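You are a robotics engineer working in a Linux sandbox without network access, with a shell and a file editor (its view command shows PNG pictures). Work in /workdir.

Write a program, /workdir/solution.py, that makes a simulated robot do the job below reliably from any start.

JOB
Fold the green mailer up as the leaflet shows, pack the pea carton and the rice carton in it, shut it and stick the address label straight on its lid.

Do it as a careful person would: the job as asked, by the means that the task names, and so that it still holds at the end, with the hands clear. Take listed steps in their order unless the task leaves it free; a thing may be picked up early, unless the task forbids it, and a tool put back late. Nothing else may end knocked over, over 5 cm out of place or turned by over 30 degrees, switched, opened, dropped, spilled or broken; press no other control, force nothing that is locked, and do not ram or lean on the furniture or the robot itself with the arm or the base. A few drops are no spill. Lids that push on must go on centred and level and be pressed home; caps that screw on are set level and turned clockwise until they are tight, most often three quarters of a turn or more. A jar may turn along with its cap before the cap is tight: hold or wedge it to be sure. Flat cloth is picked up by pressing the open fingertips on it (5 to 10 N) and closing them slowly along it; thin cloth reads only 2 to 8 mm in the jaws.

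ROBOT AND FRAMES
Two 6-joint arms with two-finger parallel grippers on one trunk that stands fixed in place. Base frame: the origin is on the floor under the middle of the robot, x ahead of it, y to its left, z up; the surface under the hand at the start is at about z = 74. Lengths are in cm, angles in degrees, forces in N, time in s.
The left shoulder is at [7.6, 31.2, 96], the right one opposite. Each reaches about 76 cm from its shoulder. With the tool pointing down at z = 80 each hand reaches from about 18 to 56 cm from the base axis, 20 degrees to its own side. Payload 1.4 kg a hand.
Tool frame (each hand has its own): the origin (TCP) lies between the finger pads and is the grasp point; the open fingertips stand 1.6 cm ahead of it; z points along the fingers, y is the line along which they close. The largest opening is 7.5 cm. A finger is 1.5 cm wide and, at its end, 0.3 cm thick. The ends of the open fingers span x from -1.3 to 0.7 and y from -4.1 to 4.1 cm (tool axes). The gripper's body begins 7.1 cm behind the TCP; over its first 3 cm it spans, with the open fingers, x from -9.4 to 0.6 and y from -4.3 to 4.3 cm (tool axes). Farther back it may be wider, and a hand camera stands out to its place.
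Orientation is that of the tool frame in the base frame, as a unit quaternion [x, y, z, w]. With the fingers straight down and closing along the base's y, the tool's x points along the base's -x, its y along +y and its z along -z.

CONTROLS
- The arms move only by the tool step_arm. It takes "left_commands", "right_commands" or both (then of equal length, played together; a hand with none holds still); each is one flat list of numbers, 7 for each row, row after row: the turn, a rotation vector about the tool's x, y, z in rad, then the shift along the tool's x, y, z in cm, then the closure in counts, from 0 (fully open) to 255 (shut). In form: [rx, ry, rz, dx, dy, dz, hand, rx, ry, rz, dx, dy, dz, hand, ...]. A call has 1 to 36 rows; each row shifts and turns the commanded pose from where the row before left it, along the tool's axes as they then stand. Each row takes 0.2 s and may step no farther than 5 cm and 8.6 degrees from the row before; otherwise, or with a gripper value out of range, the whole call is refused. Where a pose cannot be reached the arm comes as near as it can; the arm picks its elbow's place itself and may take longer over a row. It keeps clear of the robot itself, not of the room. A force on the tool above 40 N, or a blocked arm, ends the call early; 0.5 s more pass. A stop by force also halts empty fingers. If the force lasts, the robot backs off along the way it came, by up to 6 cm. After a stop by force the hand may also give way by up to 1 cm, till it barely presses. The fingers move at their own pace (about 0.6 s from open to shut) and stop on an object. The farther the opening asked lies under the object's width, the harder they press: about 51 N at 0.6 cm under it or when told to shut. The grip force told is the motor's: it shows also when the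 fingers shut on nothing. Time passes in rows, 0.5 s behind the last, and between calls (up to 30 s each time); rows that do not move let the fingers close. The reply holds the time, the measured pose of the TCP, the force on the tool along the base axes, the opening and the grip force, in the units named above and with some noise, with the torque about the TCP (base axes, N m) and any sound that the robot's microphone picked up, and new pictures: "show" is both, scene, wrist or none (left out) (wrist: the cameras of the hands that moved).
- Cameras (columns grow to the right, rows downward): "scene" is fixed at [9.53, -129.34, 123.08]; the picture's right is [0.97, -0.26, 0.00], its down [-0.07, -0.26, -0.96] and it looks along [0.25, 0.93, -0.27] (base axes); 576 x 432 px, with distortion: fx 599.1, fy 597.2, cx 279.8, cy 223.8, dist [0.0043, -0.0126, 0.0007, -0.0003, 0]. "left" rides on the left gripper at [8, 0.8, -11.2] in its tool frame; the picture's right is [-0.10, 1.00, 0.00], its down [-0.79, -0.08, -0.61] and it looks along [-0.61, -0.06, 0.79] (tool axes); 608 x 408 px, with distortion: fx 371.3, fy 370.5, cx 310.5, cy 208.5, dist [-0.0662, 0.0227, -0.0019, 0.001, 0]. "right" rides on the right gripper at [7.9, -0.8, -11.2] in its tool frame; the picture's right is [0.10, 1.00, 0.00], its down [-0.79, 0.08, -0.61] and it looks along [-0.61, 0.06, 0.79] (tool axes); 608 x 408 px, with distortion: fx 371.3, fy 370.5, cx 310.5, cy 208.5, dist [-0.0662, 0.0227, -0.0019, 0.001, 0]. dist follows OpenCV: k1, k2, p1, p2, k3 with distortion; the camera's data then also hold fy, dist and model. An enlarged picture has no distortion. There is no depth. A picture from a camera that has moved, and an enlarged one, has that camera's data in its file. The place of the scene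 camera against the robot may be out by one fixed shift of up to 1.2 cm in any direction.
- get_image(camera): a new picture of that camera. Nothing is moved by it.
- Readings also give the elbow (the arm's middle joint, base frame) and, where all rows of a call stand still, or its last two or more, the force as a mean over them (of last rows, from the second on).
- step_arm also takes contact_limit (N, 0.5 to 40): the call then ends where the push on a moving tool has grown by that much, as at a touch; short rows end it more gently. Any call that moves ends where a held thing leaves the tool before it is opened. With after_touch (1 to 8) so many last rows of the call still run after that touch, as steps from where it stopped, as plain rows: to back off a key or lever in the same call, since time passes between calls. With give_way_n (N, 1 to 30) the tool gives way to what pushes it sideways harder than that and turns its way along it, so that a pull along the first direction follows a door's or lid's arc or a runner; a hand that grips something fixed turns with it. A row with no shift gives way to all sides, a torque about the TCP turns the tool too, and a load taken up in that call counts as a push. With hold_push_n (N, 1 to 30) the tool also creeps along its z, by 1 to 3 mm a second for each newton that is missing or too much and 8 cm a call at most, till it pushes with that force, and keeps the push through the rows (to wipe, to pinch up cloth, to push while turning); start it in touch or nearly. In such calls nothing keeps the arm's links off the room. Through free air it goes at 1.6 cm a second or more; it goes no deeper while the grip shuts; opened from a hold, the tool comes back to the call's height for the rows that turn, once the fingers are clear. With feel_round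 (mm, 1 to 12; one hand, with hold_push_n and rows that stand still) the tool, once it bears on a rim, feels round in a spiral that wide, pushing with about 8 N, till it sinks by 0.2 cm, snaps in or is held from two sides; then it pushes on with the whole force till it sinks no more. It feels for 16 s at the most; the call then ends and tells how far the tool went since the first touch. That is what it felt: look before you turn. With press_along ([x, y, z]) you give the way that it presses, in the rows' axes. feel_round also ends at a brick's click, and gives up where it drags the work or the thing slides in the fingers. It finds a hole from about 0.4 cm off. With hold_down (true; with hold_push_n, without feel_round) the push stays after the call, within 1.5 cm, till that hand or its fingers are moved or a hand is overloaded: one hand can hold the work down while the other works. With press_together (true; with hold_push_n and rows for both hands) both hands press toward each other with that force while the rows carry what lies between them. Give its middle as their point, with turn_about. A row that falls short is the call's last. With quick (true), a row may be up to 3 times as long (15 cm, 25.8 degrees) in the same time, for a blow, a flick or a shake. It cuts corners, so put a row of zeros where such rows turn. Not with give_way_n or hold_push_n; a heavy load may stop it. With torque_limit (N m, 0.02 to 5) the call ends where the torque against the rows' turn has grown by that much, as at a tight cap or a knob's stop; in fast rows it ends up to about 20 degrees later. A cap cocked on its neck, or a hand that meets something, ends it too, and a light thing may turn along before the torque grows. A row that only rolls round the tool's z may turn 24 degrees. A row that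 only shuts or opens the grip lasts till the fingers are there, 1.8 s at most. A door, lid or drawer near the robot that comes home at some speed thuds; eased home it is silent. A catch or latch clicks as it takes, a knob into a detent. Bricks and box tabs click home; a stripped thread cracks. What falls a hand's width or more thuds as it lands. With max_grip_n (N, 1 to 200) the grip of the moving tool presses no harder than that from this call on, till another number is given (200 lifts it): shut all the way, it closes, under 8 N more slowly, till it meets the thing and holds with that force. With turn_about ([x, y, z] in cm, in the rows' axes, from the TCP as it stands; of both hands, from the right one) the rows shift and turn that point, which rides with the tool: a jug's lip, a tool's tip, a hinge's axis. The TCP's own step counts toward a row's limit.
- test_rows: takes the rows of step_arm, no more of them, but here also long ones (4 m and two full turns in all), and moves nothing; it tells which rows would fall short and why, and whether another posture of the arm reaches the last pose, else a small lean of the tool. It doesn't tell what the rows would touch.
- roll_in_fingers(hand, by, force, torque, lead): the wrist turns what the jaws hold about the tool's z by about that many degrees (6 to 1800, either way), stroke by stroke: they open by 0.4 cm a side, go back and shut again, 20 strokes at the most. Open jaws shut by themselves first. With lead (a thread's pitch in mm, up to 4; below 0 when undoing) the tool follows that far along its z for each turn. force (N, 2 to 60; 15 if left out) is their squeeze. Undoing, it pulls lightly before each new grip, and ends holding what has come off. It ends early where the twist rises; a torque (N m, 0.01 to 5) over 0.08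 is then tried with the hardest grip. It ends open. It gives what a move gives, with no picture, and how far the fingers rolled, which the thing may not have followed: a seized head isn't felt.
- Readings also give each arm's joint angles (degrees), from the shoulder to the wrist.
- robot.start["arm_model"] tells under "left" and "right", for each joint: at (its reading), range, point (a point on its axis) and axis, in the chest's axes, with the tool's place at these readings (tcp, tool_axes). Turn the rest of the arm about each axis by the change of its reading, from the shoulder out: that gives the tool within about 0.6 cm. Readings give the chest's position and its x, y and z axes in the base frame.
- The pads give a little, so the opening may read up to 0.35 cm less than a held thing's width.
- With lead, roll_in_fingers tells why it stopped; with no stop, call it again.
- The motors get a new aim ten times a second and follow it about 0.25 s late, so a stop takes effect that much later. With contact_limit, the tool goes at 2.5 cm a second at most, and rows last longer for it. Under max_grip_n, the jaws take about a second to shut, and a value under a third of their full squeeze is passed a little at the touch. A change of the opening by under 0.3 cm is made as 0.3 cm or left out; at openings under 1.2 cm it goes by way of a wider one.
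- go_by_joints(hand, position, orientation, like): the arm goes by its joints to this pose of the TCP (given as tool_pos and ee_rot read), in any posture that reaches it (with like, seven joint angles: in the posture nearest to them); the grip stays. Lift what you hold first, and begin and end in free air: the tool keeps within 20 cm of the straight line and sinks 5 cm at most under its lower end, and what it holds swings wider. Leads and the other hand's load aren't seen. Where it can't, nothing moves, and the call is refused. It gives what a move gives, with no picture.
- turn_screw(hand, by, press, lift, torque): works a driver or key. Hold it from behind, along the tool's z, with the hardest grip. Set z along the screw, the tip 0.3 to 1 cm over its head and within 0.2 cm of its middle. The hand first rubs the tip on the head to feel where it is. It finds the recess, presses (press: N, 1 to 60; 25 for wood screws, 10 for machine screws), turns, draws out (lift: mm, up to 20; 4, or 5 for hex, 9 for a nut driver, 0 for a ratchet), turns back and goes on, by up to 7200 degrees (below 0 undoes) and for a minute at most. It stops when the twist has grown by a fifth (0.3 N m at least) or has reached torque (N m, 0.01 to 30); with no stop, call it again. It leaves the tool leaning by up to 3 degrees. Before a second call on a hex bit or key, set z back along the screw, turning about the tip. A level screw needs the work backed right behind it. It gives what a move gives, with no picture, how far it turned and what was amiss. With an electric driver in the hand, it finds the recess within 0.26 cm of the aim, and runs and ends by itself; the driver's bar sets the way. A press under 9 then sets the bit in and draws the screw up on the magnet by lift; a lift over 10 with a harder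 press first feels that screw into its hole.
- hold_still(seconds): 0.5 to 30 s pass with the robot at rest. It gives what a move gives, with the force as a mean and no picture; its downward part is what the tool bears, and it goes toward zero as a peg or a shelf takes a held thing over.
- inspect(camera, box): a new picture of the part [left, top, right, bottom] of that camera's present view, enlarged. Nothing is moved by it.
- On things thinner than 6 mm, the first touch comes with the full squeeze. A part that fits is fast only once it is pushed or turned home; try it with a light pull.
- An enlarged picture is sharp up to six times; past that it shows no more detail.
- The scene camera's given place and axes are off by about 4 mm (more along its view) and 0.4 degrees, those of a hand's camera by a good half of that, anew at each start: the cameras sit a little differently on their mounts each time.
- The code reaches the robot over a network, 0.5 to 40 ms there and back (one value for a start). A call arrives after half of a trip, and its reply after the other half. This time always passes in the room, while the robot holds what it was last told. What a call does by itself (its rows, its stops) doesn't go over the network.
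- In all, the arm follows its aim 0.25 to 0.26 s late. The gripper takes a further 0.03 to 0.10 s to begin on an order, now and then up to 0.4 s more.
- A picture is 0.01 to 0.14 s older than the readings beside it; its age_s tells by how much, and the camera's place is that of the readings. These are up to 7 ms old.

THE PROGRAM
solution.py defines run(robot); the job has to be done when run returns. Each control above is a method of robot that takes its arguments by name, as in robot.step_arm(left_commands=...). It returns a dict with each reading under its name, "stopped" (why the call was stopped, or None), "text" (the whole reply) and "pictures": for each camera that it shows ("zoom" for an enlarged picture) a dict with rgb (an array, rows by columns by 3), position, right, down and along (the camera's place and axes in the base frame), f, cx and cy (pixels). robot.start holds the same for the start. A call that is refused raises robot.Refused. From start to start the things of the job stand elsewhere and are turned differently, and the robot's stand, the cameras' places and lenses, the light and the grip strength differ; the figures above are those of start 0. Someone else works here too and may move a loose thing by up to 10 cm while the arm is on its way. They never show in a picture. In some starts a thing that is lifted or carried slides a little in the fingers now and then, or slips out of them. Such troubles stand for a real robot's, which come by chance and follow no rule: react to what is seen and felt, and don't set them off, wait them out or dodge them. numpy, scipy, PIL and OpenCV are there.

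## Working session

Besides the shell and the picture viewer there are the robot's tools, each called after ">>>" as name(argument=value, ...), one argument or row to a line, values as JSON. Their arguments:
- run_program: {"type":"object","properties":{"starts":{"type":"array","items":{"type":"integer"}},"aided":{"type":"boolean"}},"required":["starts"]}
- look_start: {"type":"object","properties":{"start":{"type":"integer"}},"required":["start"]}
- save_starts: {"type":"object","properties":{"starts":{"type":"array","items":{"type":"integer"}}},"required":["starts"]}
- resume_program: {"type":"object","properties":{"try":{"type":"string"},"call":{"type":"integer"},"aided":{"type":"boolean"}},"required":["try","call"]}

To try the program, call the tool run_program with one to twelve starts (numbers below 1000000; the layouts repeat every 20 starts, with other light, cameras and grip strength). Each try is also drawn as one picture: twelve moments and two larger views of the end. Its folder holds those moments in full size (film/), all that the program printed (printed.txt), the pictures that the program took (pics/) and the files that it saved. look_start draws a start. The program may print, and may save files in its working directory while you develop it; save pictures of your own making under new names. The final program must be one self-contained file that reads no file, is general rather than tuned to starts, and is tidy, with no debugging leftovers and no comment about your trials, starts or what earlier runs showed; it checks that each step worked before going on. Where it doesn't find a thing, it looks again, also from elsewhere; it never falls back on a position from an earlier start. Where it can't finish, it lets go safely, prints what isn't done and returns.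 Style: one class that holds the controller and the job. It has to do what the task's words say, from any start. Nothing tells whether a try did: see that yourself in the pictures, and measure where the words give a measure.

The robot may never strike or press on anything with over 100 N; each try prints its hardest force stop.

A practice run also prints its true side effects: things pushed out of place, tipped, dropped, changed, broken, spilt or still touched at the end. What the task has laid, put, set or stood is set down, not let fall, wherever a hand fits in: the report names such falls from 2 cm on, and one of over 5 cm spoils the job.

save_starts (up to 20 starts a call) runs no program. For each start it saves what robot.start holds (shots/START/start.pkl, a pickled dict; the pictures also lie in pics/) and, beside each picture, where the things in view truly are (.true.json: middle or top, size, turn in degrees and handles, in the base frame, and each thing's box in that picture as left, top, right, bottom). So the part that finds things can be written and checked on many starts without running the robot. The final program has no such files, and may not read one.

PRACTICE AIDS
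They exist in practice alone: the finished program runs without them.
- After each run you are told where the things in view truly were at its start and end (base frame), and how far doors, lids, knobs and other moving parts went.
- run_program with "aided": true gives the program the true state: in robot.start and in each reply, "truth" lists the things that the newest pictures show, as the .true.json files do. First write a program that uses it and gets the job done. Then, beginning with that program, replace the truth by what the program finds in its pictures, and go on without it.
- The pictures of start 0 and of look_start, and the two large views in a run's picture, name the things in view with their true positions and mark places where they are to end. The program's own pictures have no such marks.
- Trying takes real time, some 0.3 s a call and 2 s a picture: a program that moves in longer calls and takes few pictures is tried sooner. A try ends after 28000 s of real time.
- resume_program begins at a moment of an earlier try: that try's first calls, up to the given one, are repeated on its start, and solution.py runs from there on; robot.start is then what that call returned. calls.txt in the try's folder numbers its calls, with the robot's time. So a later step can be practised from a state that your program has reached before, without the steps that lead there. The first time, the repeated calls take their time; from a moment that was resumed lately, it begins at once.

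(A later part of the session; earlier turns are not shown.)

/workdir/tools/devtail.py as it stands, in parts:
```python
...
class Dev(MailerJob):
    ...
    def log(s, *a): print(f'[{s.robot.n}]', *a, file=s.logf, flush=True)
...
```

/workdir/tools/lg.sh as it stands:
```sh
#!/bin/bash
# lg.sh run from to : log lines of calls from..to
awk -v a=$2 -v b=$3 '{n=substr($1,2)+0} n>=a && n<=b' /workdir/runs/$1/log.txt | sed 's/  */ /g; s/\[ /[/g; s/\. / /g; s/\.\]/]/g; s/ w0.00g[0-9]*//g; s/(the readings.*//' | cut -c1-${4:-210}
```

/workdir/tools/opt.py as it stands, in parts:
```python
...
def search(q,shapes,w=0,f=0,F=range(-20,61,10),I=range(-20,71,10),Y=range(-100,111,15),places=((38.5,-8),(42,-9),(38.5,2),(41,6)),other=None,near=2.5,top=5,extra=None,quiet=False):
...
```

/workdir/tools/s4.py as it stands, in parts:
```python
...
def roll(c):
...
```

```bash
cd /workdir; ls; wc -l src/*.py; grep -n "def stick_label" -A70 src/e_pack.py | head -120
```

```text
pics
runs
shots
solution.py
src
start0
tools
   200 src/a_head.py
   276 src/b_ctrl.py
   387 src/c_vis.py
   489 src/d_fold.py
   478 src/e_pack.py
     2 src/z_run.py
  1832 total
381:    def stick_label(self, attempt):
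382-        """Lay the label on the lid, far edge first, and press it on with the other hand."""
383-        self.use('right')
384-        self.loose = {'lid': (60, 90)}
385-        self.move([via((-3, -26, 19), lean(10, 0, 20), 7.5)], [ASIDE])
386-        self.peeled = self.peeled or self.peel_label((-2.2, -3.3)[attempt % 2])
387-        self.set_frame(self.mailer)
388-        if not self.peeled:
389-            return False
390-        v, forward, inward, origin = self.peeled
391-        hinge = vec(-1.4, -2, LID_TOP)
392-        # A hand that leans far to the side is kept steeper, so that its wrist clears the feeder.
393-        flattest = max(forward + 13 - max(inward - 27, 0), 38)
394-        forward = min(range(flattest, 35, -5), key=lambda angle: -0.05 * angle + sum(
395-            self.shortfall('right', via(hinge + (-1, v, z), lean(angle, inward, -90)))[0] for z in (0.5, 8)))
396-        axes, back = lean(forward, inward, -90), vec(-sind(forward), 0, cosd(forward))
397-        self.move([via(hinge + (-1, -12, 11), lean(min(forward, 45), inward, -90)),
398-                   via(hinge + (-1, v, 8), axes, rows=6)], [via((1, -12, 25), lean(0, 27, 85), 7.5)])
399-        label = self.label_in_hand(origin)
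400-        if label is None:
401-            self.peeled = None
402-            self.move([via(hinge + (-1, -14, 12), lean(30, inward, -90))], [ASIDE])
403-            return False
404-        straighten = rx(-np.clip(label['roll'], -8, 8)) @ rz(self.mailer['yaw'] + 2 - label['yaw'])
405-        grip = straighten @ (self.tip() - self.local('right', vec(label['x'], label['y'], TABLE + label['z'])))
406-        axes = straighten @ axes
407-
408-        def laid(angle, above=0.0, force=0.0):
409-            point = hinge + grip + vec(6.15 * (1 - cosd(angle)), 0, 6.15 * sind(angle) + above)
410-            return via(point, axes, rows=3, force=(0, 0, -force))
411-
412-        def dab(u, v, axes):
413-            return [via((u, v, LID_TOP + up), axes, rows=rows, force=(0, 0, -force)) for up, rows, force in (
414-                (2, 1, 0), (0, 2, 0), (0, 3, 8), (0, 2, 8), (0, 2, 0), (2, 1, 0))]
415-
416-        pitch, pressing = max(label['pitch'], 0), lean(0, 42, 90)
417-        self.move([laid(pitch, 1.5)] + [laid(angle, 0.1) for angle in np.linspace(pitch, 0, 4)] + [laid(0, force=1)],
418-                  [via((3, -8, 15), pressing)])
419-        self.move(other=[via((1.8, 2, 12.5), pressing)]
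420-                  + [point for spot in ((1.8, 2), (3.4, 2), (0.6, -1.4)) for point in dab(*spot, pressing)])
421-        self.press(self.other, (0.8, 2, LID_TOP), pressing, 10, 2)
422-        point = self.tip()
423-        self.move([via(point, axes, 1, rows=4), via(point + 4.5 * back, axes, 1, rows=5),
424-                   via((-10, -12, 15), lean(40, inward, -90), 1), via((-6, -24, 18), lean(15, 16, 0), 7.5), ASIDE])
425-        self.move(other=self.rise(self.other, 8))
426-        for spots in (((3.2, -1.4), (3.2, 5.4), (0.2, 5.4)), ((-3, 5.4), (-3, 2), (-3, -1.4))):
427-            self.move(other=[point for spot in spots for point in dab(*spot, lean(8, 25, 90))])
428-        self.move(other=self.rise(self.other))
429-        self.look()
430-        x, y, _ = self.origin + self.axes @ hinge
431-        stuck = self.see_thing([self.view(hand) for hand in HANDS], 'label',
432-                               dict(x=x, y=y, z=LID_TOP, yaw=self.mailer['yaw']))
433-        if stuck and abs(stuck['yaw'] - self.mailer['yaw']) > 10:
434-            print('The label is stuck on, but not straight.')
435-        return stuck is not None
436-
437-    # ------------------------------------------------------------------ the job
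438-
439-    def steps(self):
440-        """What isn't done if the step fails, the step with its arguments, and how often it is tried."""
441-        return [('the blank does not lie ready', self.place_blank, (), 5),
442-                ('the front wall is not raised', self.raise_front, (), 3),
443-                ('the front wall does not stand', self.fold_front, (), 3),
444-                ('the back wall does not stand', self.fold_back, (), 3),
445-                ('the right ears are not folded in', self.fold_ears, ('right',), 3),
446-                ('the left ears are not folded in', self.fold_ears, ('left',), 3),
447-                ('the left side is not locked', self.fold_side, ('left',), 5),
448-                ('the right side is not locked', self.fold_side, ('right',), 5),
449-                ('the pea carton is not packed', self.pack, ('pea', 3.9), 5),
450-                ('the rice carton is not packed', self.pack, ('rice', -3.9), 5),
451-                ('the lid wings are not creased', self.crease_wings, (), 3),
```

```bash
cd /workdir; tools/lg.sh 117_start165 285 335 170
```

```text
[285] LOOK True err -0.08 -0.30 0.9 lid=-5 lG=89 rG=95 b=0 || true fw=90 bw=90? lbe=90? lfe=90? lw=90? lt=88 li=91? lG=92 rbe=90? rfe=90 rw=90 rt=89 ri=91 rG=92 | 41.1 0.
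[286] see_wings L[-4.8 -15 20.9] d[0.2 0 -0.1] F[4 4 2] w7.47g0 a0 
[286] DONE fold_wing l fw=90? bw=90? lbe=90 lfe=90 lw=90 lt=88 li=91 lG=92 rbe=90? rfe=90? rw=90? rt=89 ri=91? rG=92 | 41.1 0.5 2
[286] STEP 13 crease_flap 0 t 620.7 real 1484
[287] hold_carton L[2.2 -22 20.9] d[0.2 0 -0.1] F[-4 1 -1] w5.01g0 a0 R[-3 -6.4 13.2] d[-0 -0.2 0.2] F[-4 -4 0] a0 
[288] hold_carton.press R[-2 -3.6 5.3] d[-0 -0.2 0.2] F[0 -1 3] a0 
[289] hold_carton.press R[-2.3 -3.7 3.2] d[-0.3 -0.3 0.1] F[-1 -1 20] a1 
[290] crease_flap L[6.4 -6.1 20.2] d[0.3 0.1 -0.1] F[-3 0 1] w0.21g53 a0 
[291] crease_flap L[9.6 -6.1 17 ] d[0.2 0.1 0.5] F[-7 -2 11] w0.21g53 a1 >> x=41.4 bw=84 lid=-17 tf=101 pea [41.6, -2.9, 75.7]-180.0/0 rice[41.3, 4.6, 75.7]-179.0/0
[293] crease_flap L[3 -6.1 18.9] d[0.1 0.1 -0 ] F[1 1 -1] w0.20g53 a1 >> bw=92 lid=6 tf=51
[294] crease_flap L[3.6 -12.2 19.2] d[0.2 -0 0.2] F[4 3 -2] w3.03g0 a1 >> lid=1
[295] crease_flap R[-1.8 -3.8 12.5] d[0.2 -0.2 -0.1] F[-1 -1 -3] a1 
[296] park.both L[-2.8 -19.1 19 ] d[0.2 -0.1 0 ] F[-5 -4 -2] w7.50g0 a0 R[-2.8 -19.2 19.2] d[0.2 -0.2 0.2] F[1 1 -1] w7.50g0 a0 
[299] LOOK True err 0.14 -0.01 0.1 tf=54 lid=3 b=0 || true fw=90? bw=91? tf=53 lbe=90? lfe=90 lw=90 lt=88 li=91 lG=92 rbe=90? rfe=90 rw=90 rt=89 ri=91 rG=92 | 41.4 0.5 1
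[299] DONE crease_flap fw=90? bw=91? tf=53 lbe=90? lfe=90 lw=90 lt=88 li=91 lG=92 rbe=90? rfe=90 rw=90 rt=89 ri=91 rG=92 | 41.4 0.5 1
[299] STEP 14 shut_lid 0 t 649.2 real 1546
[300] hold_side L[0.3 -14 24.9] d[0.3 -0 -0.1] F[-3 1 -2] w4.90g0 a0 R[-4.9 -12.6 9 ] d[0.1 -0.1 -0 ] F[0 -1 1] a0 
[301] hold_side.press R[-5 -9.2 7.7] d[-0 -0 0.1] F[-1 -1 1] a0 
[302] hold_side.press R[-5 -9.4 5.4] d[-0 -0.2 -0.2] F[0 0 12] a1 
[303] carry_lid L[2.4 -2.1 17.6] d[-0.3 -0.1 0.8] F[3 0 10] w4.03g1 a1 >> lid=12 tf=84
[304] carry_lid L[3.3 -2.2 17.6] d[0.5 -0.2 1.1] F[1 0 12] w3.42g1 a1 >> tf=92
[305] carry_lid L[4.6 -2.3 17.7] d[1.1 -0.3 1.1] F[-8 -3 11] w3.42g1 a2 >> lid=3
[306] carry_lid L[5.9 -2.3 17.7] d[1.2 -0.3 0.8] F[-8 -3 13] w3.41g0 a3 >> lid=-2 tf=103
[307] carry_lid L[1.1 -2 16.9] d[-2.6 -0 0.1] F[2 0 9] w3.13g1 a6 >> lid=18 tf=91
[308] carry_lid L[-1.6 -2.2 15.1] d[-0.9 -0.2 0.5] F[2 2 9] w3.16g2 a3 >> lid=35
[309] carry_lid L[-2 -1.9 12.5] d[0.7 0.1 0.2] F[4 3 3] w3.48g1 a1 >> x=43.1 y=-0.4 yaw=-8 lid=53 tf=78 pea [42.7, -3.8, 75.7]171.0/0 rice[43.6, 3.7, 75.7]172.0/0
[310] shut_lid L[-3.9 -25.2 17.1] d[0.1 -0.2 0.1] F[2 1 0] w7.47g0 a0 >> x=43.5 y=-0.8 yaw=-11 lid=26 tf=58 rice[44.2, 3.3, 75.7]169.0/0
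[311] shut_lid R[-5 -9.2 13.5] d[-0 0.1 0.3] F[0 0 -2] a1 
[312] park.both L[-2.8 -19.1 19.1] d[0.2 -0.1 0.1] F[-4 -3 -2] w7.47g0 a1 R[-2.9 -19 19.2] d[0.1 -0 0.2] F[3 1 1] w7.50g0 a0 
[315] LOOK True err 0.08 0.09 -0.4 lid=27 tf=56 b=0 || true fw=90? bw=91? lid=26 tf=58 lbe=90? lfe=90 lw=90 lt=88 li=91? lG=92 rbe=90? rfe=90? rw=90 rt=89 ri=90 rG=92 | 4
[315] FAILED shut_lid fw=90? bw=91? lid=26 tf=58 lbe=90? lfe=90 lw=90 lt=88 li=91? lG=92 rbe=90? rfe=90? rw=90 rt=89 ri=90 rG=92 | 43.5 -0.8 -11
[315] STEP 14 shut_lid 1 t 680.5 real 1605
[316] hold_side L[0.1 -14.1 25.1] d[0.1 -0.1 0.1] F[-5 1 -1] w5.01g0 a1 R[-4.9 -12.6 9.1] d[0.1 -0.1 0.1] F[2 -1 2] a0 
[317] hold_side.press R[-5.3 -9.4 7.5] d[-0.3 -0.2 -0.1] F[-2 -1 1] a1 
[318] hold_side.press R[-5.2 -9.4 5.4] d[-0.2 -0.2 -0.2] F[0 0 12] a1 
[319] carry_lid L[-2.6 -2.1 13 ] d[-0.5 -0.1 -1 ] F[-3 3 4] w4.62g2 a2 >> lid=37 tf=107
[320] carry_lid L[-3.1 -2.2 11.2] d[0.4 -0.2 -0.6] F[4 1 3] w3.85g3 a1 >> lid=45 tf=120
[321] STOP stopped in row 4 (left hand): the held thing left the tool; the commanded pose is now the measured one
[322] move R[-5 -9.4 5.4] d[-0 -0.2 -0.2] F[1 1 13] a1 >> tf=125
[323] move L[-3.4 -2.2 9.9] d[1 -0.2 0.1] F[3 1 2] w3.76g2 a2 >> lid=50
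[323] carry_lid L[-3.4 -2.2 9.9] d[1 -0.2 0.1] F[3 1 2] w3.76g2 a2 
[324] carry_lid L[-3.2 -2.2 10.6] d[0.8 -0.2 -0.1] F[-4 0 3] w3.80g3 a2 R[-4.9 -15.9 15.6] d[0.1 0.1 -0.4] F[3 1 -2] a2 >> lid=45
[325] STOP stopped in row 2 (left hand): the held thing left the tool; the commanded pose is now the measured one
[326] move L[-3.9 -2.1 8.9] d[0.7 -0.1 0.3] F[2 1 4] w3.63g3 a2 >> lid=55
[326] carry_lid L[-3.9 -2.1 8.9] d[0.7 -0.1 0.3] F[2 1 4] w3.63g3 a2 
[327] carry_lid L[-4.1 -2.1 7.8] d[0.8 -0.1 0.4] F[2 2 2] w3.64g3 a1 >> lid=61
[328] carry_lid L[-4.4 -2.2 6.5] d[0.6 -0.2 0.2] F[-1 1 6] w3.65g3 a1 >> lid=69
[329] carry_lid L[-4.7 -2.2 5.4] d[0.3 -0.2 0.2] F[-3 -1 6] w3.98g2 a1 >> x=43.9 lid=76 tf=116 pea [43.3, -4.1, 75.7]167.0/0
[330] shut_lid R[-2.8 -6.5 7.8] d[-0.3 -0.2 0.3] F[-1 -1 7] a1 
[331] shut_lid L[-4.1 -25.3 17 ] d[-0.1 -0.3 0 ] F[-5 1 -2] w7.50g0 a1 >> lid=80 tf=97
[332] shut_lid R[-3.9 -7.6 5.3] d[-1.4 -1.3 -0.3] F[-3 -3 23] a5 >> ri=91 lid=91 tf=88
[333] shut_lid R[-3.9 -7.3 12.8] d[0 0.3 0.1] F[1 0 -2] a0 
[334] park.both L[-3 -19.1 18.9] d[-0 -0.1 -0.1] F[-1 0 -1] w7.50g0 a0 R[-2.9 -19 19.1] d[0.1 0 0.1] F[-2 -2 -2] w7.50g0 a0 
```

```bash
cd /workdir; ls runs | tail -40; tail -30 runs/117_start168/log.txt | cut -c1-260; cat tools/devtail.py | head -150
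```

```text
112_start122
112_start123
112_start125
112_start128
112_start129
112_start132
112_start133
112_start134
112_start136
112_start138
112_start139
113_start8
114_start28
114_start8
115_start140
115_start142
115_start144
115_start146
115_start147
115_start148
115_start150
115_start151
115_start155
115_start156
115_start157
115_start159
116_start142
116_start148
117_start161
117_start162
117_start163
117_start165
117_start168
117_start169
117_start172
117_start173
117_start174
117_start177
117_start178
117_start179
[336]   stick_label L[ -4.  -24.9  17. ] d[-0.   0.1  0. ] F[4 2 2] w7.51g0 a0 R[ -3.  -26.1  19. ] d[-0.  -0.1 -0. ] F[-4 -1 -2] w7.51g0 a0 
[337]   look_down_at R[-4.5  0.2 27.9] d[-0.   0.2 -0. ] F[-1  2  2] w7.51g0 a7 
[338] THING label err [-0.29  0.14  0.05] -0.3 true [29.2, -31.1, 82.4] -91.0 0 {}
[355]   peel_label R[-3.5 -7.5  2.1] d[-0.2  0.   0.1] F[1 1 2] w4.02g0 a0 
[356] THING label err [-0.23 -0.07  0.08] -0.3 true [29.2, -31.1, 82.4] -91.0 0 {}
[357]   peel_label R[-0.9 -2.2  0.7] d[-0.1 -0.  -0.2] F[-1  1  1] w0.62g0 a0 >> addr[29.3, -31.1, 83.3]-91.0/0
[358]   peel_label R[-0.9 -2.2  0.9] d[0.  0.1 0.2] F[0 1 3] w0.00g52 a1 
[359]   peel_label R[-0.9 -2.1  2.6] d[-0.   0.  -0.1] F[ 2 -1 -1] w0.00g52 a0 >> addr[29.3, -31.2, 84.4]-92.0/18
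[360]   peel_label R[-1.6 -2.3  9. ] d[ 0.3 -0.2  0.1] F[ 1  0 -2] w0.00g52 a1 >> addr[27.7, -31.4, 88.9]-88.0/46
[361]   stick_label L[  0.9 -12.   25. ] d[-0.1  0.   0. ] F[-4 -2 -1] w7.51g0 a0 R[-2.3 -4.2 13.5] d[ 0.1 -0.  -0.1] F[-2 -1  2] w0.00g52 a1 >> addr[41.0, -2.2, 84.8]-85.0/52
[363] THING label err [0.09 0.   0.47] -7.4 true [41.0, -2.2, 84.8] -85.0 52 {'pitch': np.float64(53.2), 'roll': np.float64(-6.6), 'bend': np.float64(-8.1)}
[363]   doubt {'x': np.float64(0.25), 'y': np.float64(0.43), 'z': np.float64(0.35), 'yaw': np.float64(1.79), 'pitch': np.float64(1.54), 'roll': np.float64(1.61), 'bend': np.float64(5.47)} 43
[363] THING label err [ 0.14 -0.03  0.38] -7.8 true [41.0, -2.2, 84.8] -85.0 52 {'pitch': np.float64(54.3), 'roll': np.float64(-7.0), 'bend': np.float64(-14.5)}
[363]   doubt {'x': np.float64(0.25), 'y': np.float64(0.44), 'z': np.float64(0.35), 'yaw': np.float64(1.91), 'pitch': np.float64(1.59), 'roll': np.float64(1.75), 'bend': np.float64(6.66)} 43
[363] THING label err [0.04 0.01 0.51] -7.2 true [41.0, -2.2, 84.8] -85.0 52 {'pitch': np.float64(52.1), 'roll': np.float64(-6.6), 'bend': np.float64(-3.4)}
[363]   doubt {'x': np.float64(0.25), 'y': np.float64(0.43), 'z': np.float64(0.35), 'yaw': np.float64(1.77), 'pitch': np.float64(1.57), 'roll': np.float64(1.57), 'bend': np.float64(5.25)} 43
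[364]   stick_label L[ 3.  -8.  14.9] d[-0.   0.  -0.1] F[0 0 1] w0.00g40 a0 R[-1.9 -4.   7.1] d[0.  0.1 0.8] F[ 0 -2  6] w0.00g51 a2 >> addr[42.2, -1.5, 81.0]-83.0/7
[366]   stick_label L[ 0.5 -1.4  7.4] d[-0.1 -0.  -0.2] F[-1  0 -3] w0.00g40 a1 
[367]   stick_label.press L[1.1 2.1 7.8] d[0.3 0.1 0.2] F[-4 -3  1] w0.00g40 a0 
[368]   stick_label.press L[1.  1.9 6.2] d[ 0.2 -0.1  0.6] F[-2 -2 15] w0.00g40 a1 
[370]   stick_label R[ -4.2 -25.2  16.7] d[-0.2 -0.2 -0.3] F[ 1 -1 -1] w7.48g0 a1 >> addr[42.3, -1.6, 79.8]-84.0/2
[371]   stick_label L[0.8 2.1 7.4] d[-0.   0.1 -0.1] F[ 1  0 -2] w0.00g40 a1 
[373]   stick_label L[0.  5.2 7. ] d[-0.2 -0.2 -0.6] F[ 0  1 -2] w0.00g40 a1 
[374]   stick_label L[-3.1 -1.3  7.5] d[-0.1  0.1 -0.1] F[-1  0 -1] w0.00g40 a0 
[375]   stick_label L[-3.  -1.1 12.6] d[0.1 0.2 0. ] F[ 1  0 -4] w0.00g40 a0 
[376]   park.both L[ -2.8 -18.8  19.1] d[0.2 0.2 0.1] F[ 0  2 -2] w7.51g0 a0 R[ -3.  -19.   19.1] d[0.  0.  0.1] F[-5 -3 -3] w7.48g0 a0 
[379] LOOK True err -0.04 -0.03 0.1 lid=88 b=0 || true fw=89 bw=91 lid=91 tf=88 lbe=90? lfe=90? lw=90 lt=90 li=90 lG=91 rbe=90? rfe=90? rw=90 rt=90 ri=89 rG=93 | 41.9 0.4 1
[381] THING label err [ 0.02 -0.09  0.22] 0.4 true [42.3, -1.6, 79.4] -84.0 2 {}
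[381] DONE stick_label fw=89 bw=91 lid=91 tf=88 lbe=90? lfe=90? lw=90 lt=90 li=90 lG=91 rbe=90? rfe=90? rw=90 rt=90 ri=89 rG=93 | 41.9 0.4 1
[381] END 793.7
import pickle, time, traceback
np.set_printoptions(precision=2, suppress=True, linewidth=200)
SHORT = {'front wall': 'front', 'back wall': 'back', 'tuck flap': 'flap', 'outer wall': 'wall', 'wall top': 'top', 'inner wall': 'inner', 'lid wing': 'wing'}
def abbr(n): return {'front': 'fw', 'back': 'bw', 'lid': 'lid', 'flap': 'tf'}.get(n) or ''.join(w[0] for w in n.replace('wing', 'G').split())
class Spy:
    def __init__(s, robot): s.r = robot; s.start = robot.start; s.Refused = robot.Refused; s.n = 0; s.T = {}; s.fresh = set(); s.take(robot.start); s.pic = None; s.trace = False
    def take(s, r):
        for t in r.get('truth') or []: s.T[t['name']] = t; s.fresh.add(t['name'])
    def __getattr__(s, name):
        def call(**k):
            if name == 'step_arm' and s.trace: k['show'] = 'scene'
            r = getattr(s.r, name)(**k); s.n += 1
            if name == 'step_arm' and s.trace: s.fresh = set(); s.take(r)
            elif name in ('get_image', 'inspect'): s.take(r); s.pic = list(r['pictures'].values())[0]
            else: s.fresh = set()
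            if r.get('stopped'): s.log('   STOP', r['stopped'][:130])
            if name == 'test_rows': print('TEST', r['text'][:150], file=open('tests.txt', 'a'))
            return r
        return call
class Dev(MailerJob):
    SNAP = set(); SPLIT = set(); TRACE = set(); told = {}
    def __init__(s, robot):
        s.snaps = []; s.logf = open('log.txt', 'w'); s.nrec = 0; s.depth = 0; s.stepname = 'survey'; s.last_views = []; s.t0 = time.time(); s.rec = open('rec.pkl', 'wb')
        spy = Spy(robot); spy.log = lambda *a: print(f'[{spy.n}]', *a, file=s.logf, flush=True); pickle.dump({k: v for k, v in robot.start.items() if k != 'truth'}, open('start.pkl', 'wb'))
        if 'left_tool_pos' not in robot.start or 'pictures' not in robot.start or 'scene' not in robot.start['pictures']:
            r = spy.hold_still(seconds=0.5); p = spy.get_image(camera='scene'); spy.start = dict(robot.start, **{k: v for k, v in r.items() if k not in ('pictures', 'arm_model')}); spy.start['pictures'] = p['pictures']
        super().__init__(spy)
    def log(s, *a): print(f'[{s.robot.n}]', *a, file=s.logf, flush=True)
    def truth(s):
        T = s.robot.T; o = {}
        if 'green mailer' not in T: return None
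        m = T['green mailer']; o = dict(x=m['centre'][0], y=m['centre'][1], yaw=(m['yaw'] + 270) % 360 - 180, tilt=m.get('tilt', 0))
        for n, t in T.items():
            if 'now' in t and n.startswith('green mailer '):
                k = n[13:]
                for a, b in SHORT.items(): k = k.replace(a, b)
                o[k] = t['now']; o[k + '?'] = n not in s.robot.fresh
        return o
    def angles(s):
        t = s.truth()
        return ' '.join(f"{abbr(k)}={t[k]:.0f}{'?' * t[k + '?']}" for k in PANELS if k in t and abs(t[k]) > 2.5) + f" | {t['x']} {t['y']} {t['yaw']:.0f}" if t else ''
    def view(s, camera, picture=None):
        v = super().view(camera, picture); p = picture or s.robot.pic; v['rgb'] = p['rgb']
        v['rec'] = dict(camera=camera, pic={k: x for k, x in p.items() if k != 'rgb'}, jpg=cv2.imencode('.jpg', p['rgb'][..., ::-1], [1, 96])[1], reading={k: x for k, x in s.reading.items() if k.startswith(('left_', 'right_'))}, force={h: s.aim[h]['force'] for h in HANDS})
        return v
    def record(s, what, views, **k):
        pickle.dump(dict(what=what, step=s.stepname, n=s.robot.n, views=[v['rec'] for v in views], T=dict(s.robot.T), truth=s.truth(), cal=s.calibration, cov=s.covariance, gain=dict(s.gain), **k), s.rec); s.rec.flush()
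    def see_mailer(s, views, angles, *a, **k):
        before = dict(s.mailer); s.record('mailer', views, angles=angles, a=a, k=k, before=before); ok = super().see_mailer(views, angles, *a, **k); t = s.truth(); m = s.mailer
        e = f"err {m['x'] - t['x']:.2f} {m['y'] - t['y']:.2f} {m['yaw'] - t['yaw']:.1f}" if t else f"at {m['x']:.1f} {m['y']:.1f} {m['yaw']:.1f}"
        s.log('LOOK', ok, e, ' '.join(f"{abbr(n)}={m.get(n, 0):.0f}" for n in [*angles, 'base']), '|| true', s.angles())
        if not k.get('learn'): s.shot(views[-1]['rgb'], s.stepname)
        return ok
    def see_thing(s, views, kind, guess, *a):
        r = super().see_thing(views, kind, guess, *a); s.record('thing', views, kind=kind, guess=guess, a=a); s.thing(kind, r); return r
    def thing(s, kind, r):
        t = s.robot.T.get({'label': 'address label'}.get(kind, kind + ' carton'))
        if r and t:
            c = vec(r['x'], r['y'], TABLE + r['z']) + (kind == 'label') * (rz(r['yaw']) @ ry(r.get('pitch', 0)) @ vec(1.55, 0, 0))
            s.log('THING', kind, 'err', c - t['centre'], round((r['yaw'] - t['yaw'] - 90 * (kind == 'label') + 90) % 180 - 90, 1), 'true', t['centre'], t['yaw'], t.get('tilt'), {k: round(r[k], 1) for k in ('pitch', 'roll', 'bend') if k in r})
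        else: s.log('THING', kind, r and {k: round(float(x), 1) for k, x in r.items()}, t and t['centre'])
    def fit(s, views, kind, state, free, learn=False):
        r = super().fit(views, kind, state, free, learn)
        if 'pitch' in free: s.record('held', views, kind=kind, guess=state, free=free); s.thing(kind, r[0]); s.log('  doubt', {k: round(x, 2) for k, x in r[1].items()}, r[2]); s.shot(views[0 if kind == 'label' else 1]['rgb'], 'held')
        return r
    def find_table_edge(s, views): x = super().find_table_edge(views); s.record('edge', views); s.log('EDGE', x); return x
    def news(s):
        t = s.truth(); o = []
        if not t: return ''
        for k, v in t.items():
            if k[-1] != '?' and abs(v - s.told.get(k, 0)) >= (0.3 if k in 'xy' else 2 if k == 'yaw' else 4): s.told[k] = v; o.append(f"{k if k in ('x', 'y', 'yaw', 'tilt') else abbr(k)}={v:.{int(k in 'xy')}f}")
        for k in ('pea carton', 'rice carton', 'address label', 'label feeder'):
            c = s.robot.T.get(k, {}).get('centre')
            if c and np.linalg.norm(vec(*c) - s.told.setdefault(k, c)) > 0.6: s.told[k] = c; o.append(f"{k[:4]}{c}{s.robot.T[k]['yaw']}/{s.robot.T[k].get('tilt', '')}")
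        return '>> ' + ' '.join(o) if o else ''
    def move(s, work=(), other=(), tag=None, **k):
        fr = traceback.extract_stack(limit=3); outer = tag is None; tag = tag or (fr[-2].name if fr[-2].name not in ('both', 'press') else fr[-3].name + '.' + fr[-2].name)
        s.robot.trace = tag not in ('park.both',) and (s.TRACE is True or s.stepname.split()[0] in s.TRACE)
        if outer and tag in s.SPLIT and not any(h in k for h in HANDS):
            for i in range(max(len(work), len(other))): s.move(work[i:i + 1], other[i:i + 1], tag=tag, **k); s.snap(tag)
            return
        try: super().move(work, other, **k)
        finally:
            hs = [h for h in HANDS if k.get(h) or (work and h == s.work) or (other and h == s.other)]
            def one(h):
                want = s.local(h, s.aim[h]['place'] + s.aim[h]['axes'] @ s.aim[h]['offset']); F = s.local(h, s.origin + s.reading[h + '_wrist_force'])
                return f"{h[0].upper()}{np.round(s.tip(h), 1)} d{np.round(s.tip(h) - want, 1)} F{np.round(F).astype(int)} w{s.width(h):.2f}g{s.reading[h + '_grasp_force']:.0f} a{np.degrees(np.linalg.norm(rotvec(s.pose(h)[1] @ s.aim[h]['axes'].T))):.0f}"
            extra = [l[:110] for l in s.reading['text'].split('\n') if any(w in l for w in ('reach', 'short', 'heard', 'stopped', 'thud'))]
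            s.log(' ', tag, *[one(h) for h in hs], *extra, s.news())
            if tag in s.SNAP: s.snap(tag)
    def snap(s, tag, size=20, camera='scene'):
        if camera == 'scene': s.zoom(s.origin + s.axes @ vec(0, 0, 5), size)
        else: s.robot.get_image(camera=camera)
        s.shot(s.robot.pic['rgb'], tag); n = s.news(); n and s.log('    ', n)
    def shot(s, im, tag):
        im = cv2.resize(im, (384, 280), interpolation=cv2.INTER_AREA); im = (255 * (im / 255.) ** 0.75).astype('u1'); cv2.putText(im, f'{s.robot.n} {tag}', (5, 18), 0, 0.6, (255, 255, 0), 2)
        s.snaps.append(im); k = (len(s.snaps) - 1) // 20; ims = s.snaps[20 * k:]; ims = ims + [im * 0] * (-len(ims) % 5)
        cv2.imwrite(f'sheet{k}.jpg', np.vstack([np.hstack(ims[i:i + 5]) for i in range(0, len(ims), 5)])[..., ::-1])
    def state(s): return dict(calibration=s.calibration.round(3).tolist(), spread=s.covariance.round(5).tolist(), gain={k: v.round(3).tolist() for k, v in s.gain.items()}, mailer={k: round(float(v), 2) for k, v in s.mailer.items()}, found={n: {k: round(float(v), 2) for k, v in f.items()} for n, f in s.found.items()}, edge=s.edge, work=s.work)
    def restore(s, d):
        s.calibration = vec(*d['calibration']); s.covariance = np.array(d['spread']) + 1e-4 * np.eye(len(SPREAD)); s.gain = {k: vec(*v) for k, v in d['gain'].items()}; s.mailer = d['mailer']; s.found = d['found']; s.edge = d['edge']; s.use(d['work']); s.set_frame(s.mailer)
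        for h in HANDS: s.restart(h)
        s.resync()
    def succeeds(s, step, arguments, attempt):
        s.stepname = step.__name__ + ''.join(' ' + str(a)[0] for a in arguments[:1]); k = [(b, c) for a, b, c, d in MailerJob.steps(s)].index((step, arguments))
        if attempt == 0 and k == 0: s.log('CAL', s.calibration, '\n sd', np.sqrt(np.diag(s.covariance)))
        pickle.dump(dict(n=s.robot.n, k=k, attempt=attempt, state=s.state()), open(f'state{k}_{attempt}.pkl', 'wb')); s.log('STEP', k, s.stepname, attempt, 't', s.reading['clock'], 'real', round(time.time() - s.t0))
        try: ok = step(*arguments, attempt)
        except (RuntimeError, s.robot.Refused) as e:
            s.log('RAISED', str(e)[:200]); s.snap('raised'); ok = False; s.retreat(); s.look()
        s.log('DONE' if ok else 'FAILED', s.stepname, s.angles())
        if not ok: print('FAILED', s.stepname, attempt, s.robot.n)
        return ok
    FIRST, LAST, TRIES = 0, 99, 9
    def steps(s): return [(a, b, c, min(d, s.TRIES + 2 * (b == s.place_blank))) for a, b, c, d in super().steps()[s.FIRST:s.LAST + 1]]
```

```bash
cd /workdir; sed -n 290,380p src/e_pack.py
```

```text
            if self.mailer['x'] > 43.5:
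                self.pull_box()
            self.see_wings()
            for hand in HANDS:
                if self.mailer[hand + ' wing'] < 83:
                    self.fold_wing(hand, attempt)
            self.mailer['flap'] = 52
            if self.flap_firmness == 1:
                self.crease_flap(attempt)
        self.use_nearer_hand()
        self.loose = {'lid': (0, 90), 'flap': (40, 100)}
        pressing = lean(5, 36, 90)
        tucked = self.mailer['lid'] >= 66 or self.carry_lid() < 21
        if tucked:
            self.move(other=[via((-2, -13, 15), pressing), via((-2.5, -6.3, 11), pressing),
                             via((-2.5, -6.3, 7.5), pressing, rows=4, force=(0, 0, -2))])
        self.move(self.rise(self.work, 12 if tucked else 22, 3.5, self.width() + 0.8) + [ASIDE])
        for _ in range(3 * bool(tucked)):
            # The push is eased first, so that a flap that stands on the cartons springs forward to the front wall.
            self.move(other=[via((-2.5, -6.3, z), pressing, rows=rows, force=(0, 0, -force))
                             for z, rows, force in ((8.6, 3, 0), (8.6, 3, 0), (LID_TOP, 7, 15), (LID_TOP, 4, 15))])
            if self.tip(self.other)[2] < 6.1:
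                break
        self.move(other=self.rise(self.other))
        self.look(lid=90 if tucked else 30, flap=90 if tucked else 70)
        return self.mailer['lid'] > 80

    # ------------------------------------------------------------------ label

    def label_grip(self, v):
        """How the hand gets under the label's loose end without meeting its own arm: its lean and where it dips."""
        choices = []
        dips = [(inward, (-5.3, v)) for inward in (27, 18, 9, 0)] + [(inward, BESIDE) for inward in (27, 36, 45)]
        for forward in (45, 40, 35, 30):
            for inward, dip in dips:
                axes = lean(forward, inward, -90)
                way = [via(vec(*point) - (0.7, 0, 0), axes, 4, -1) for point in ((*dip, 8), (*dip, -2), (-2, v, -2))]
                way += [via((-1.7, v, 1), turn(TWIST_AXIS, -17) @ axes), via((-2.7, v, 8), axes)]
                misses = [self.shortfall('right', point)[0] for point in way]
                cost = 10 * np.max(np.multiply(misses, (0.3, 1, 0, 1, 0.3))) - 0.15 * forward + 0.5 * (dip == BESIDE)
                choices.append((cost + np.interp(inward, (0, 27, 45), (1.35, 0, 2.5)), (forward, inward, dip), way))
        choices.sort(key=lambda choice: choice[0])
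        for _, grip, way in choices:
            if self.is_free('right', way):
                return grip
        raise RuntimeError('the label is too near to the arm')

    def peel_label(self, v):
        """Pinch the label's loose end at v and twist it off the feeder.

        Gives v, the hand's forward and inward lean, and where the label's origin lies in the tool, or None.
        """
        label = self.find('label')
        self.set_frame(label, label['z'])
        forward, inward, dip = self.label_grip(v)
        axes, back = lean(forward, inward, -90), vec(-sind(forward), 0, cosd(forward))
        low = -1.4 * cosd(forward) / sind(forward)
        width = min((1.4 - low) / sind(forward), 7.5)
        self.move([via((*dip, 8), axes, width, -1), via((*dip, 2), axes, width, -1, 4)])
        seen = self.see_thing([self.view('right')], 'label', label)
        if not seen or np.hypot(seen['x'] - label['x'], seen['y'] - label['y']) > 2:
            self.move([via((*dip, 10), axes, width, -1)])
            return None
        self.set_frame(seen, seen['z'])
        self.move([via((*dip, low), axes, width, -1, 2), via((-1.95, v, low), axes, width, -1, 3),
                   via((-1.75, v, 1), axes, width - 1, -1, 4), via(1.4 * back + (0, v, 0), axes, 0.6, rows=5),
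                   via(1.2 * back + (0, v, 0), axes, 0.6, rows=2, force=-back)])
        point = self.tip()
        self.move([via(point, axes, 0.6, rows=2), via(point, axes, rows=7)])
        point, (tcp, tool) = self.tip(), self.pose('right')
        for twist in (-11, -17, -24, 19):
            self.move([via(point + (0, 0, 0.3), turn(TWIST_AXIS, twist) @ axes, rows=5) for _ in range(2)]
                      + [via(point + (0, 0, 1.8), axes, rows=rows) for rows in (5, 2)])
            if self.tip()[2] - point[2] > 1.2:
                self.move([via(point + (-1, 0, 8), axes)])
                return v, forward, inward, tool.T @ (self.origin - tcp)
            self.move([via(point, axes, rows=3)])
        self.move([via(point, axes, 2, rows=4), via(point + 4 * back, axes, 2, rows=3), via((*dip, 10), axes, 2)])
        return None

    def label_in_hand(self, origin):
        """The state of the carried label, or None if it isn't there."""
        views, (tcp, tool) = [self.view('left'), self.view('scene')], self.pose('right')
        x, y, z = tcp + tool @ origin - (0, 0, TABLE)
        guesses = [dict(x=x, y=y, z=z, yaw=self.mailer['yaw'] - 4, pitch=pitch, roll=-7 * (pitch > 0), bend=35 - pitch)
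                   for pitch in range(-50, 61, 10)]
        guesses.sort(key=lambda guess: self.cover(views, 'label', guess) @ (-1, 1))
        free = dict(x=0.5, y=0.7, z=0.5, yaw=4, pitch=10, roll=4, bend=10)
        state = max((self.fit(views, 'label', guess, free) for guess in guesses[:3]), key=lambda fitted: fitted[2])[0]
        return state if self.cover(views[:1], 'label', state)[0] > 20 else None
```

```bash
cd /workdir; cat > /tmp/skew.py <<'E'
import glob,re,pickle,sys
sys.path.insert(0,'/workdir/tools')
for f in sorted(glob.glob('runs/11[0-7]_*/log.txt')):
    L=open(f).read().split('\n')
    held=[l for l in L if 'THING label err' in l and 'pitch' in l]
    fin=[l for l in L if 'THING label err' in l and 'pitch' not in l]
    done=[l for l in L if 'DONE stick_label' in l]
    if not held or not done: continue
    h=held[-1]
    errs=[float(re.search(r'\] (-?[\d.]+) true',x).group(1)) for x in held[-3:]]
    m=re.search(r'true \[.*?\] (-?[\d.]+) (-?[\d.]+) .*pitch.*?\((-?[\d.]+)\).*roll.*?\((-?[\d.]+)\)',h)
    my=float(done[-1].split()[-1]); fy=float(re.search(r'true \[.*?\] (-?[\d.]+)',fin[-1]).group(1))
    print(f.split('/')[1], 'errs',errs,'true held yaw',float(m.group(1))+90-my,'tilt',m.group(2),'pitch',m.group(3),'roll',m.group(4),' final skew',(fy+90-my+90)%180-90)
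E
python3 /tmp/skew.py
```

```text
112_start121 errs [-8.3, -7.5, -7.9] true held yaw 1.0 tilt 48 pitch 48.3 roll -8.5  final skew 3.0
112_start123 errs [-8.3, -8.2, -8.3] true held yaw 4.0 tilt 47 pitch 47.0 roll -8.9  final skew 1.0
112_start125 errs [-7.4, -7.2, -6.3] true held yaw 1.0 tilt 47 pitch 43.9 roll -7.5  final skew 0.0
112_start129 errs [-7.5, -7.9, -7.4] true held yaw 2.0 tilt 47 pitch 48.5 roll -8.2  final skew 2.0
112_start132 errs [-8.5, -8.6, -7.7] true held yaw 3.0 tilt 48 pitch 44.6 roll -8.5  final skew 4.0
112_start133 errs [-6.2, -6.1, -6.3] true held yaw 5.0 tilt 37 pitch 36.5 roll -8.1  final skew 2.0
112_start134 errs [-0.9, -1.3, -1.3] true held yaw 0.0 tilt 30 pitch -29.2 roll -2.1  final skew 1.0
112_start138 errs [-7.6, -7.5, -7.7] true held yaw 2.0 tilt 47 pitch 48.1 roll -8.9  final skew 2.0
112_start139 errs [-6.8, -6.5, -7.1] true held yaw 2.0 tilt 37 pitch 36.1 roll -9.8  final skew 4.0
115_start140 errs [-6.5, -6.5, -6.0] true held yaw 3.0 tilt 45 pitch 42.5 roll -8.0  final skew -3.0
115_start142 errs [-5.0, -6.6, -4.6] true held yaw 0.0 tilt 36 pitch 30.8 roll -7.9  final skew 3.0
115_start144 errs [-5.2, -5.2, -5.0] true held yaw 1.0 tilt 35 pitch 30.6 roll -9.3  final skew -1.0
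115_start146 errs [-6.2, -6.7, -5.1] true held yaw 2.0 tilt 39 pitch 34.4 roll -9.3  final skew 2.0
115_start148 errs [-7.3, -7.4, -7.3] true held yaw 0.0 tilt 46 pitch 48.2 roll -9.1  final skew 9.0
115_start150 errs [-5.8, -5.9, -5.4] true held yaw 4.0 tilt 35 pitch 32.1 roll -6.5  final skew 2.0
115_start151 errs [-6.3, -6.9, -5.1] true held yaw 1.0 tilt 37 pitch 31.9 roll -8.3  final skew 0.0
115_start155 errs [-5.6, -6.0, -4.9] true held yaw 1.0 tilt 36 pitch 32.2 roll -7.7  final skew -2.0
115_start156 errs [-6.9, -6.9, -7.1] true held yaw 6.0 tilt 47 pitch 46.4 roll -6.7  final skew -2.0
117_start161 errs [-5.4, -5.4, -5.5] true held yaw 2.0 tilt 37 pitch 34.9 roll -8.2  final skew -3.0
117_start162 errs [-4.0, -4.0, -3.7] true held yaw 1.0 tilt 35 pitch 30.5 roll -6.9  final skew 0.0
117_start163 errs [-8.2, -8.1, -7.3] true held yaw 3.0 tilt 48 pitch 44.9 roll -8.1  final skew 3.0
117_start165 errs [-7.7, -7.7, -7.6] true held yaw 3.0 tilt 46 pitch 46.3 roll -9.8  final skew 1.0
117_start168 errs [-7.4, -7.8, -7.2] true held yaw 4.0 tilt 52 pitch 52.1 roll -6.6  final skew 5.0
117_start169 errs [-6.4, -5.1, -7.0] true held yaw 2.0 tilt 36 pitch 34.2 roll -9.1  final skew 2.0
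117_start172 errs [-5.9, -6.1, -5.6] true held yaw 1.0 tilt 37 pitch 32.4 roll -9.3  final skew -2.0
117_start173 errs [-1.8, -1.9, -1.7] true held yaw -5.0 tilt 40 pitch 37.5 roll -2.9  final skew 4.0
117_start174 errs [-8.7, -8.7, -7.8] true held yaw 3.0 tilt 47 pitch 44.9 roll -8.4  final skew 4.0
117_start177 errs [-7.4, -7.2, -6.8] true held yaw 2.0 tilt 47 pitch 44.3 roll -7.8  final skew 2.0
117_start178 errs [-7.7, -7.7, -7.2] true held yaw 2.0 tilt 47 pitch 44.1 roll -8.7  final skew 4.0
117_start179 errs [-7.5, -7.1, -6.4] true held yaw 0.0 tilt 47 pitch 44.2 roll -8.8  final skew 2.0
```

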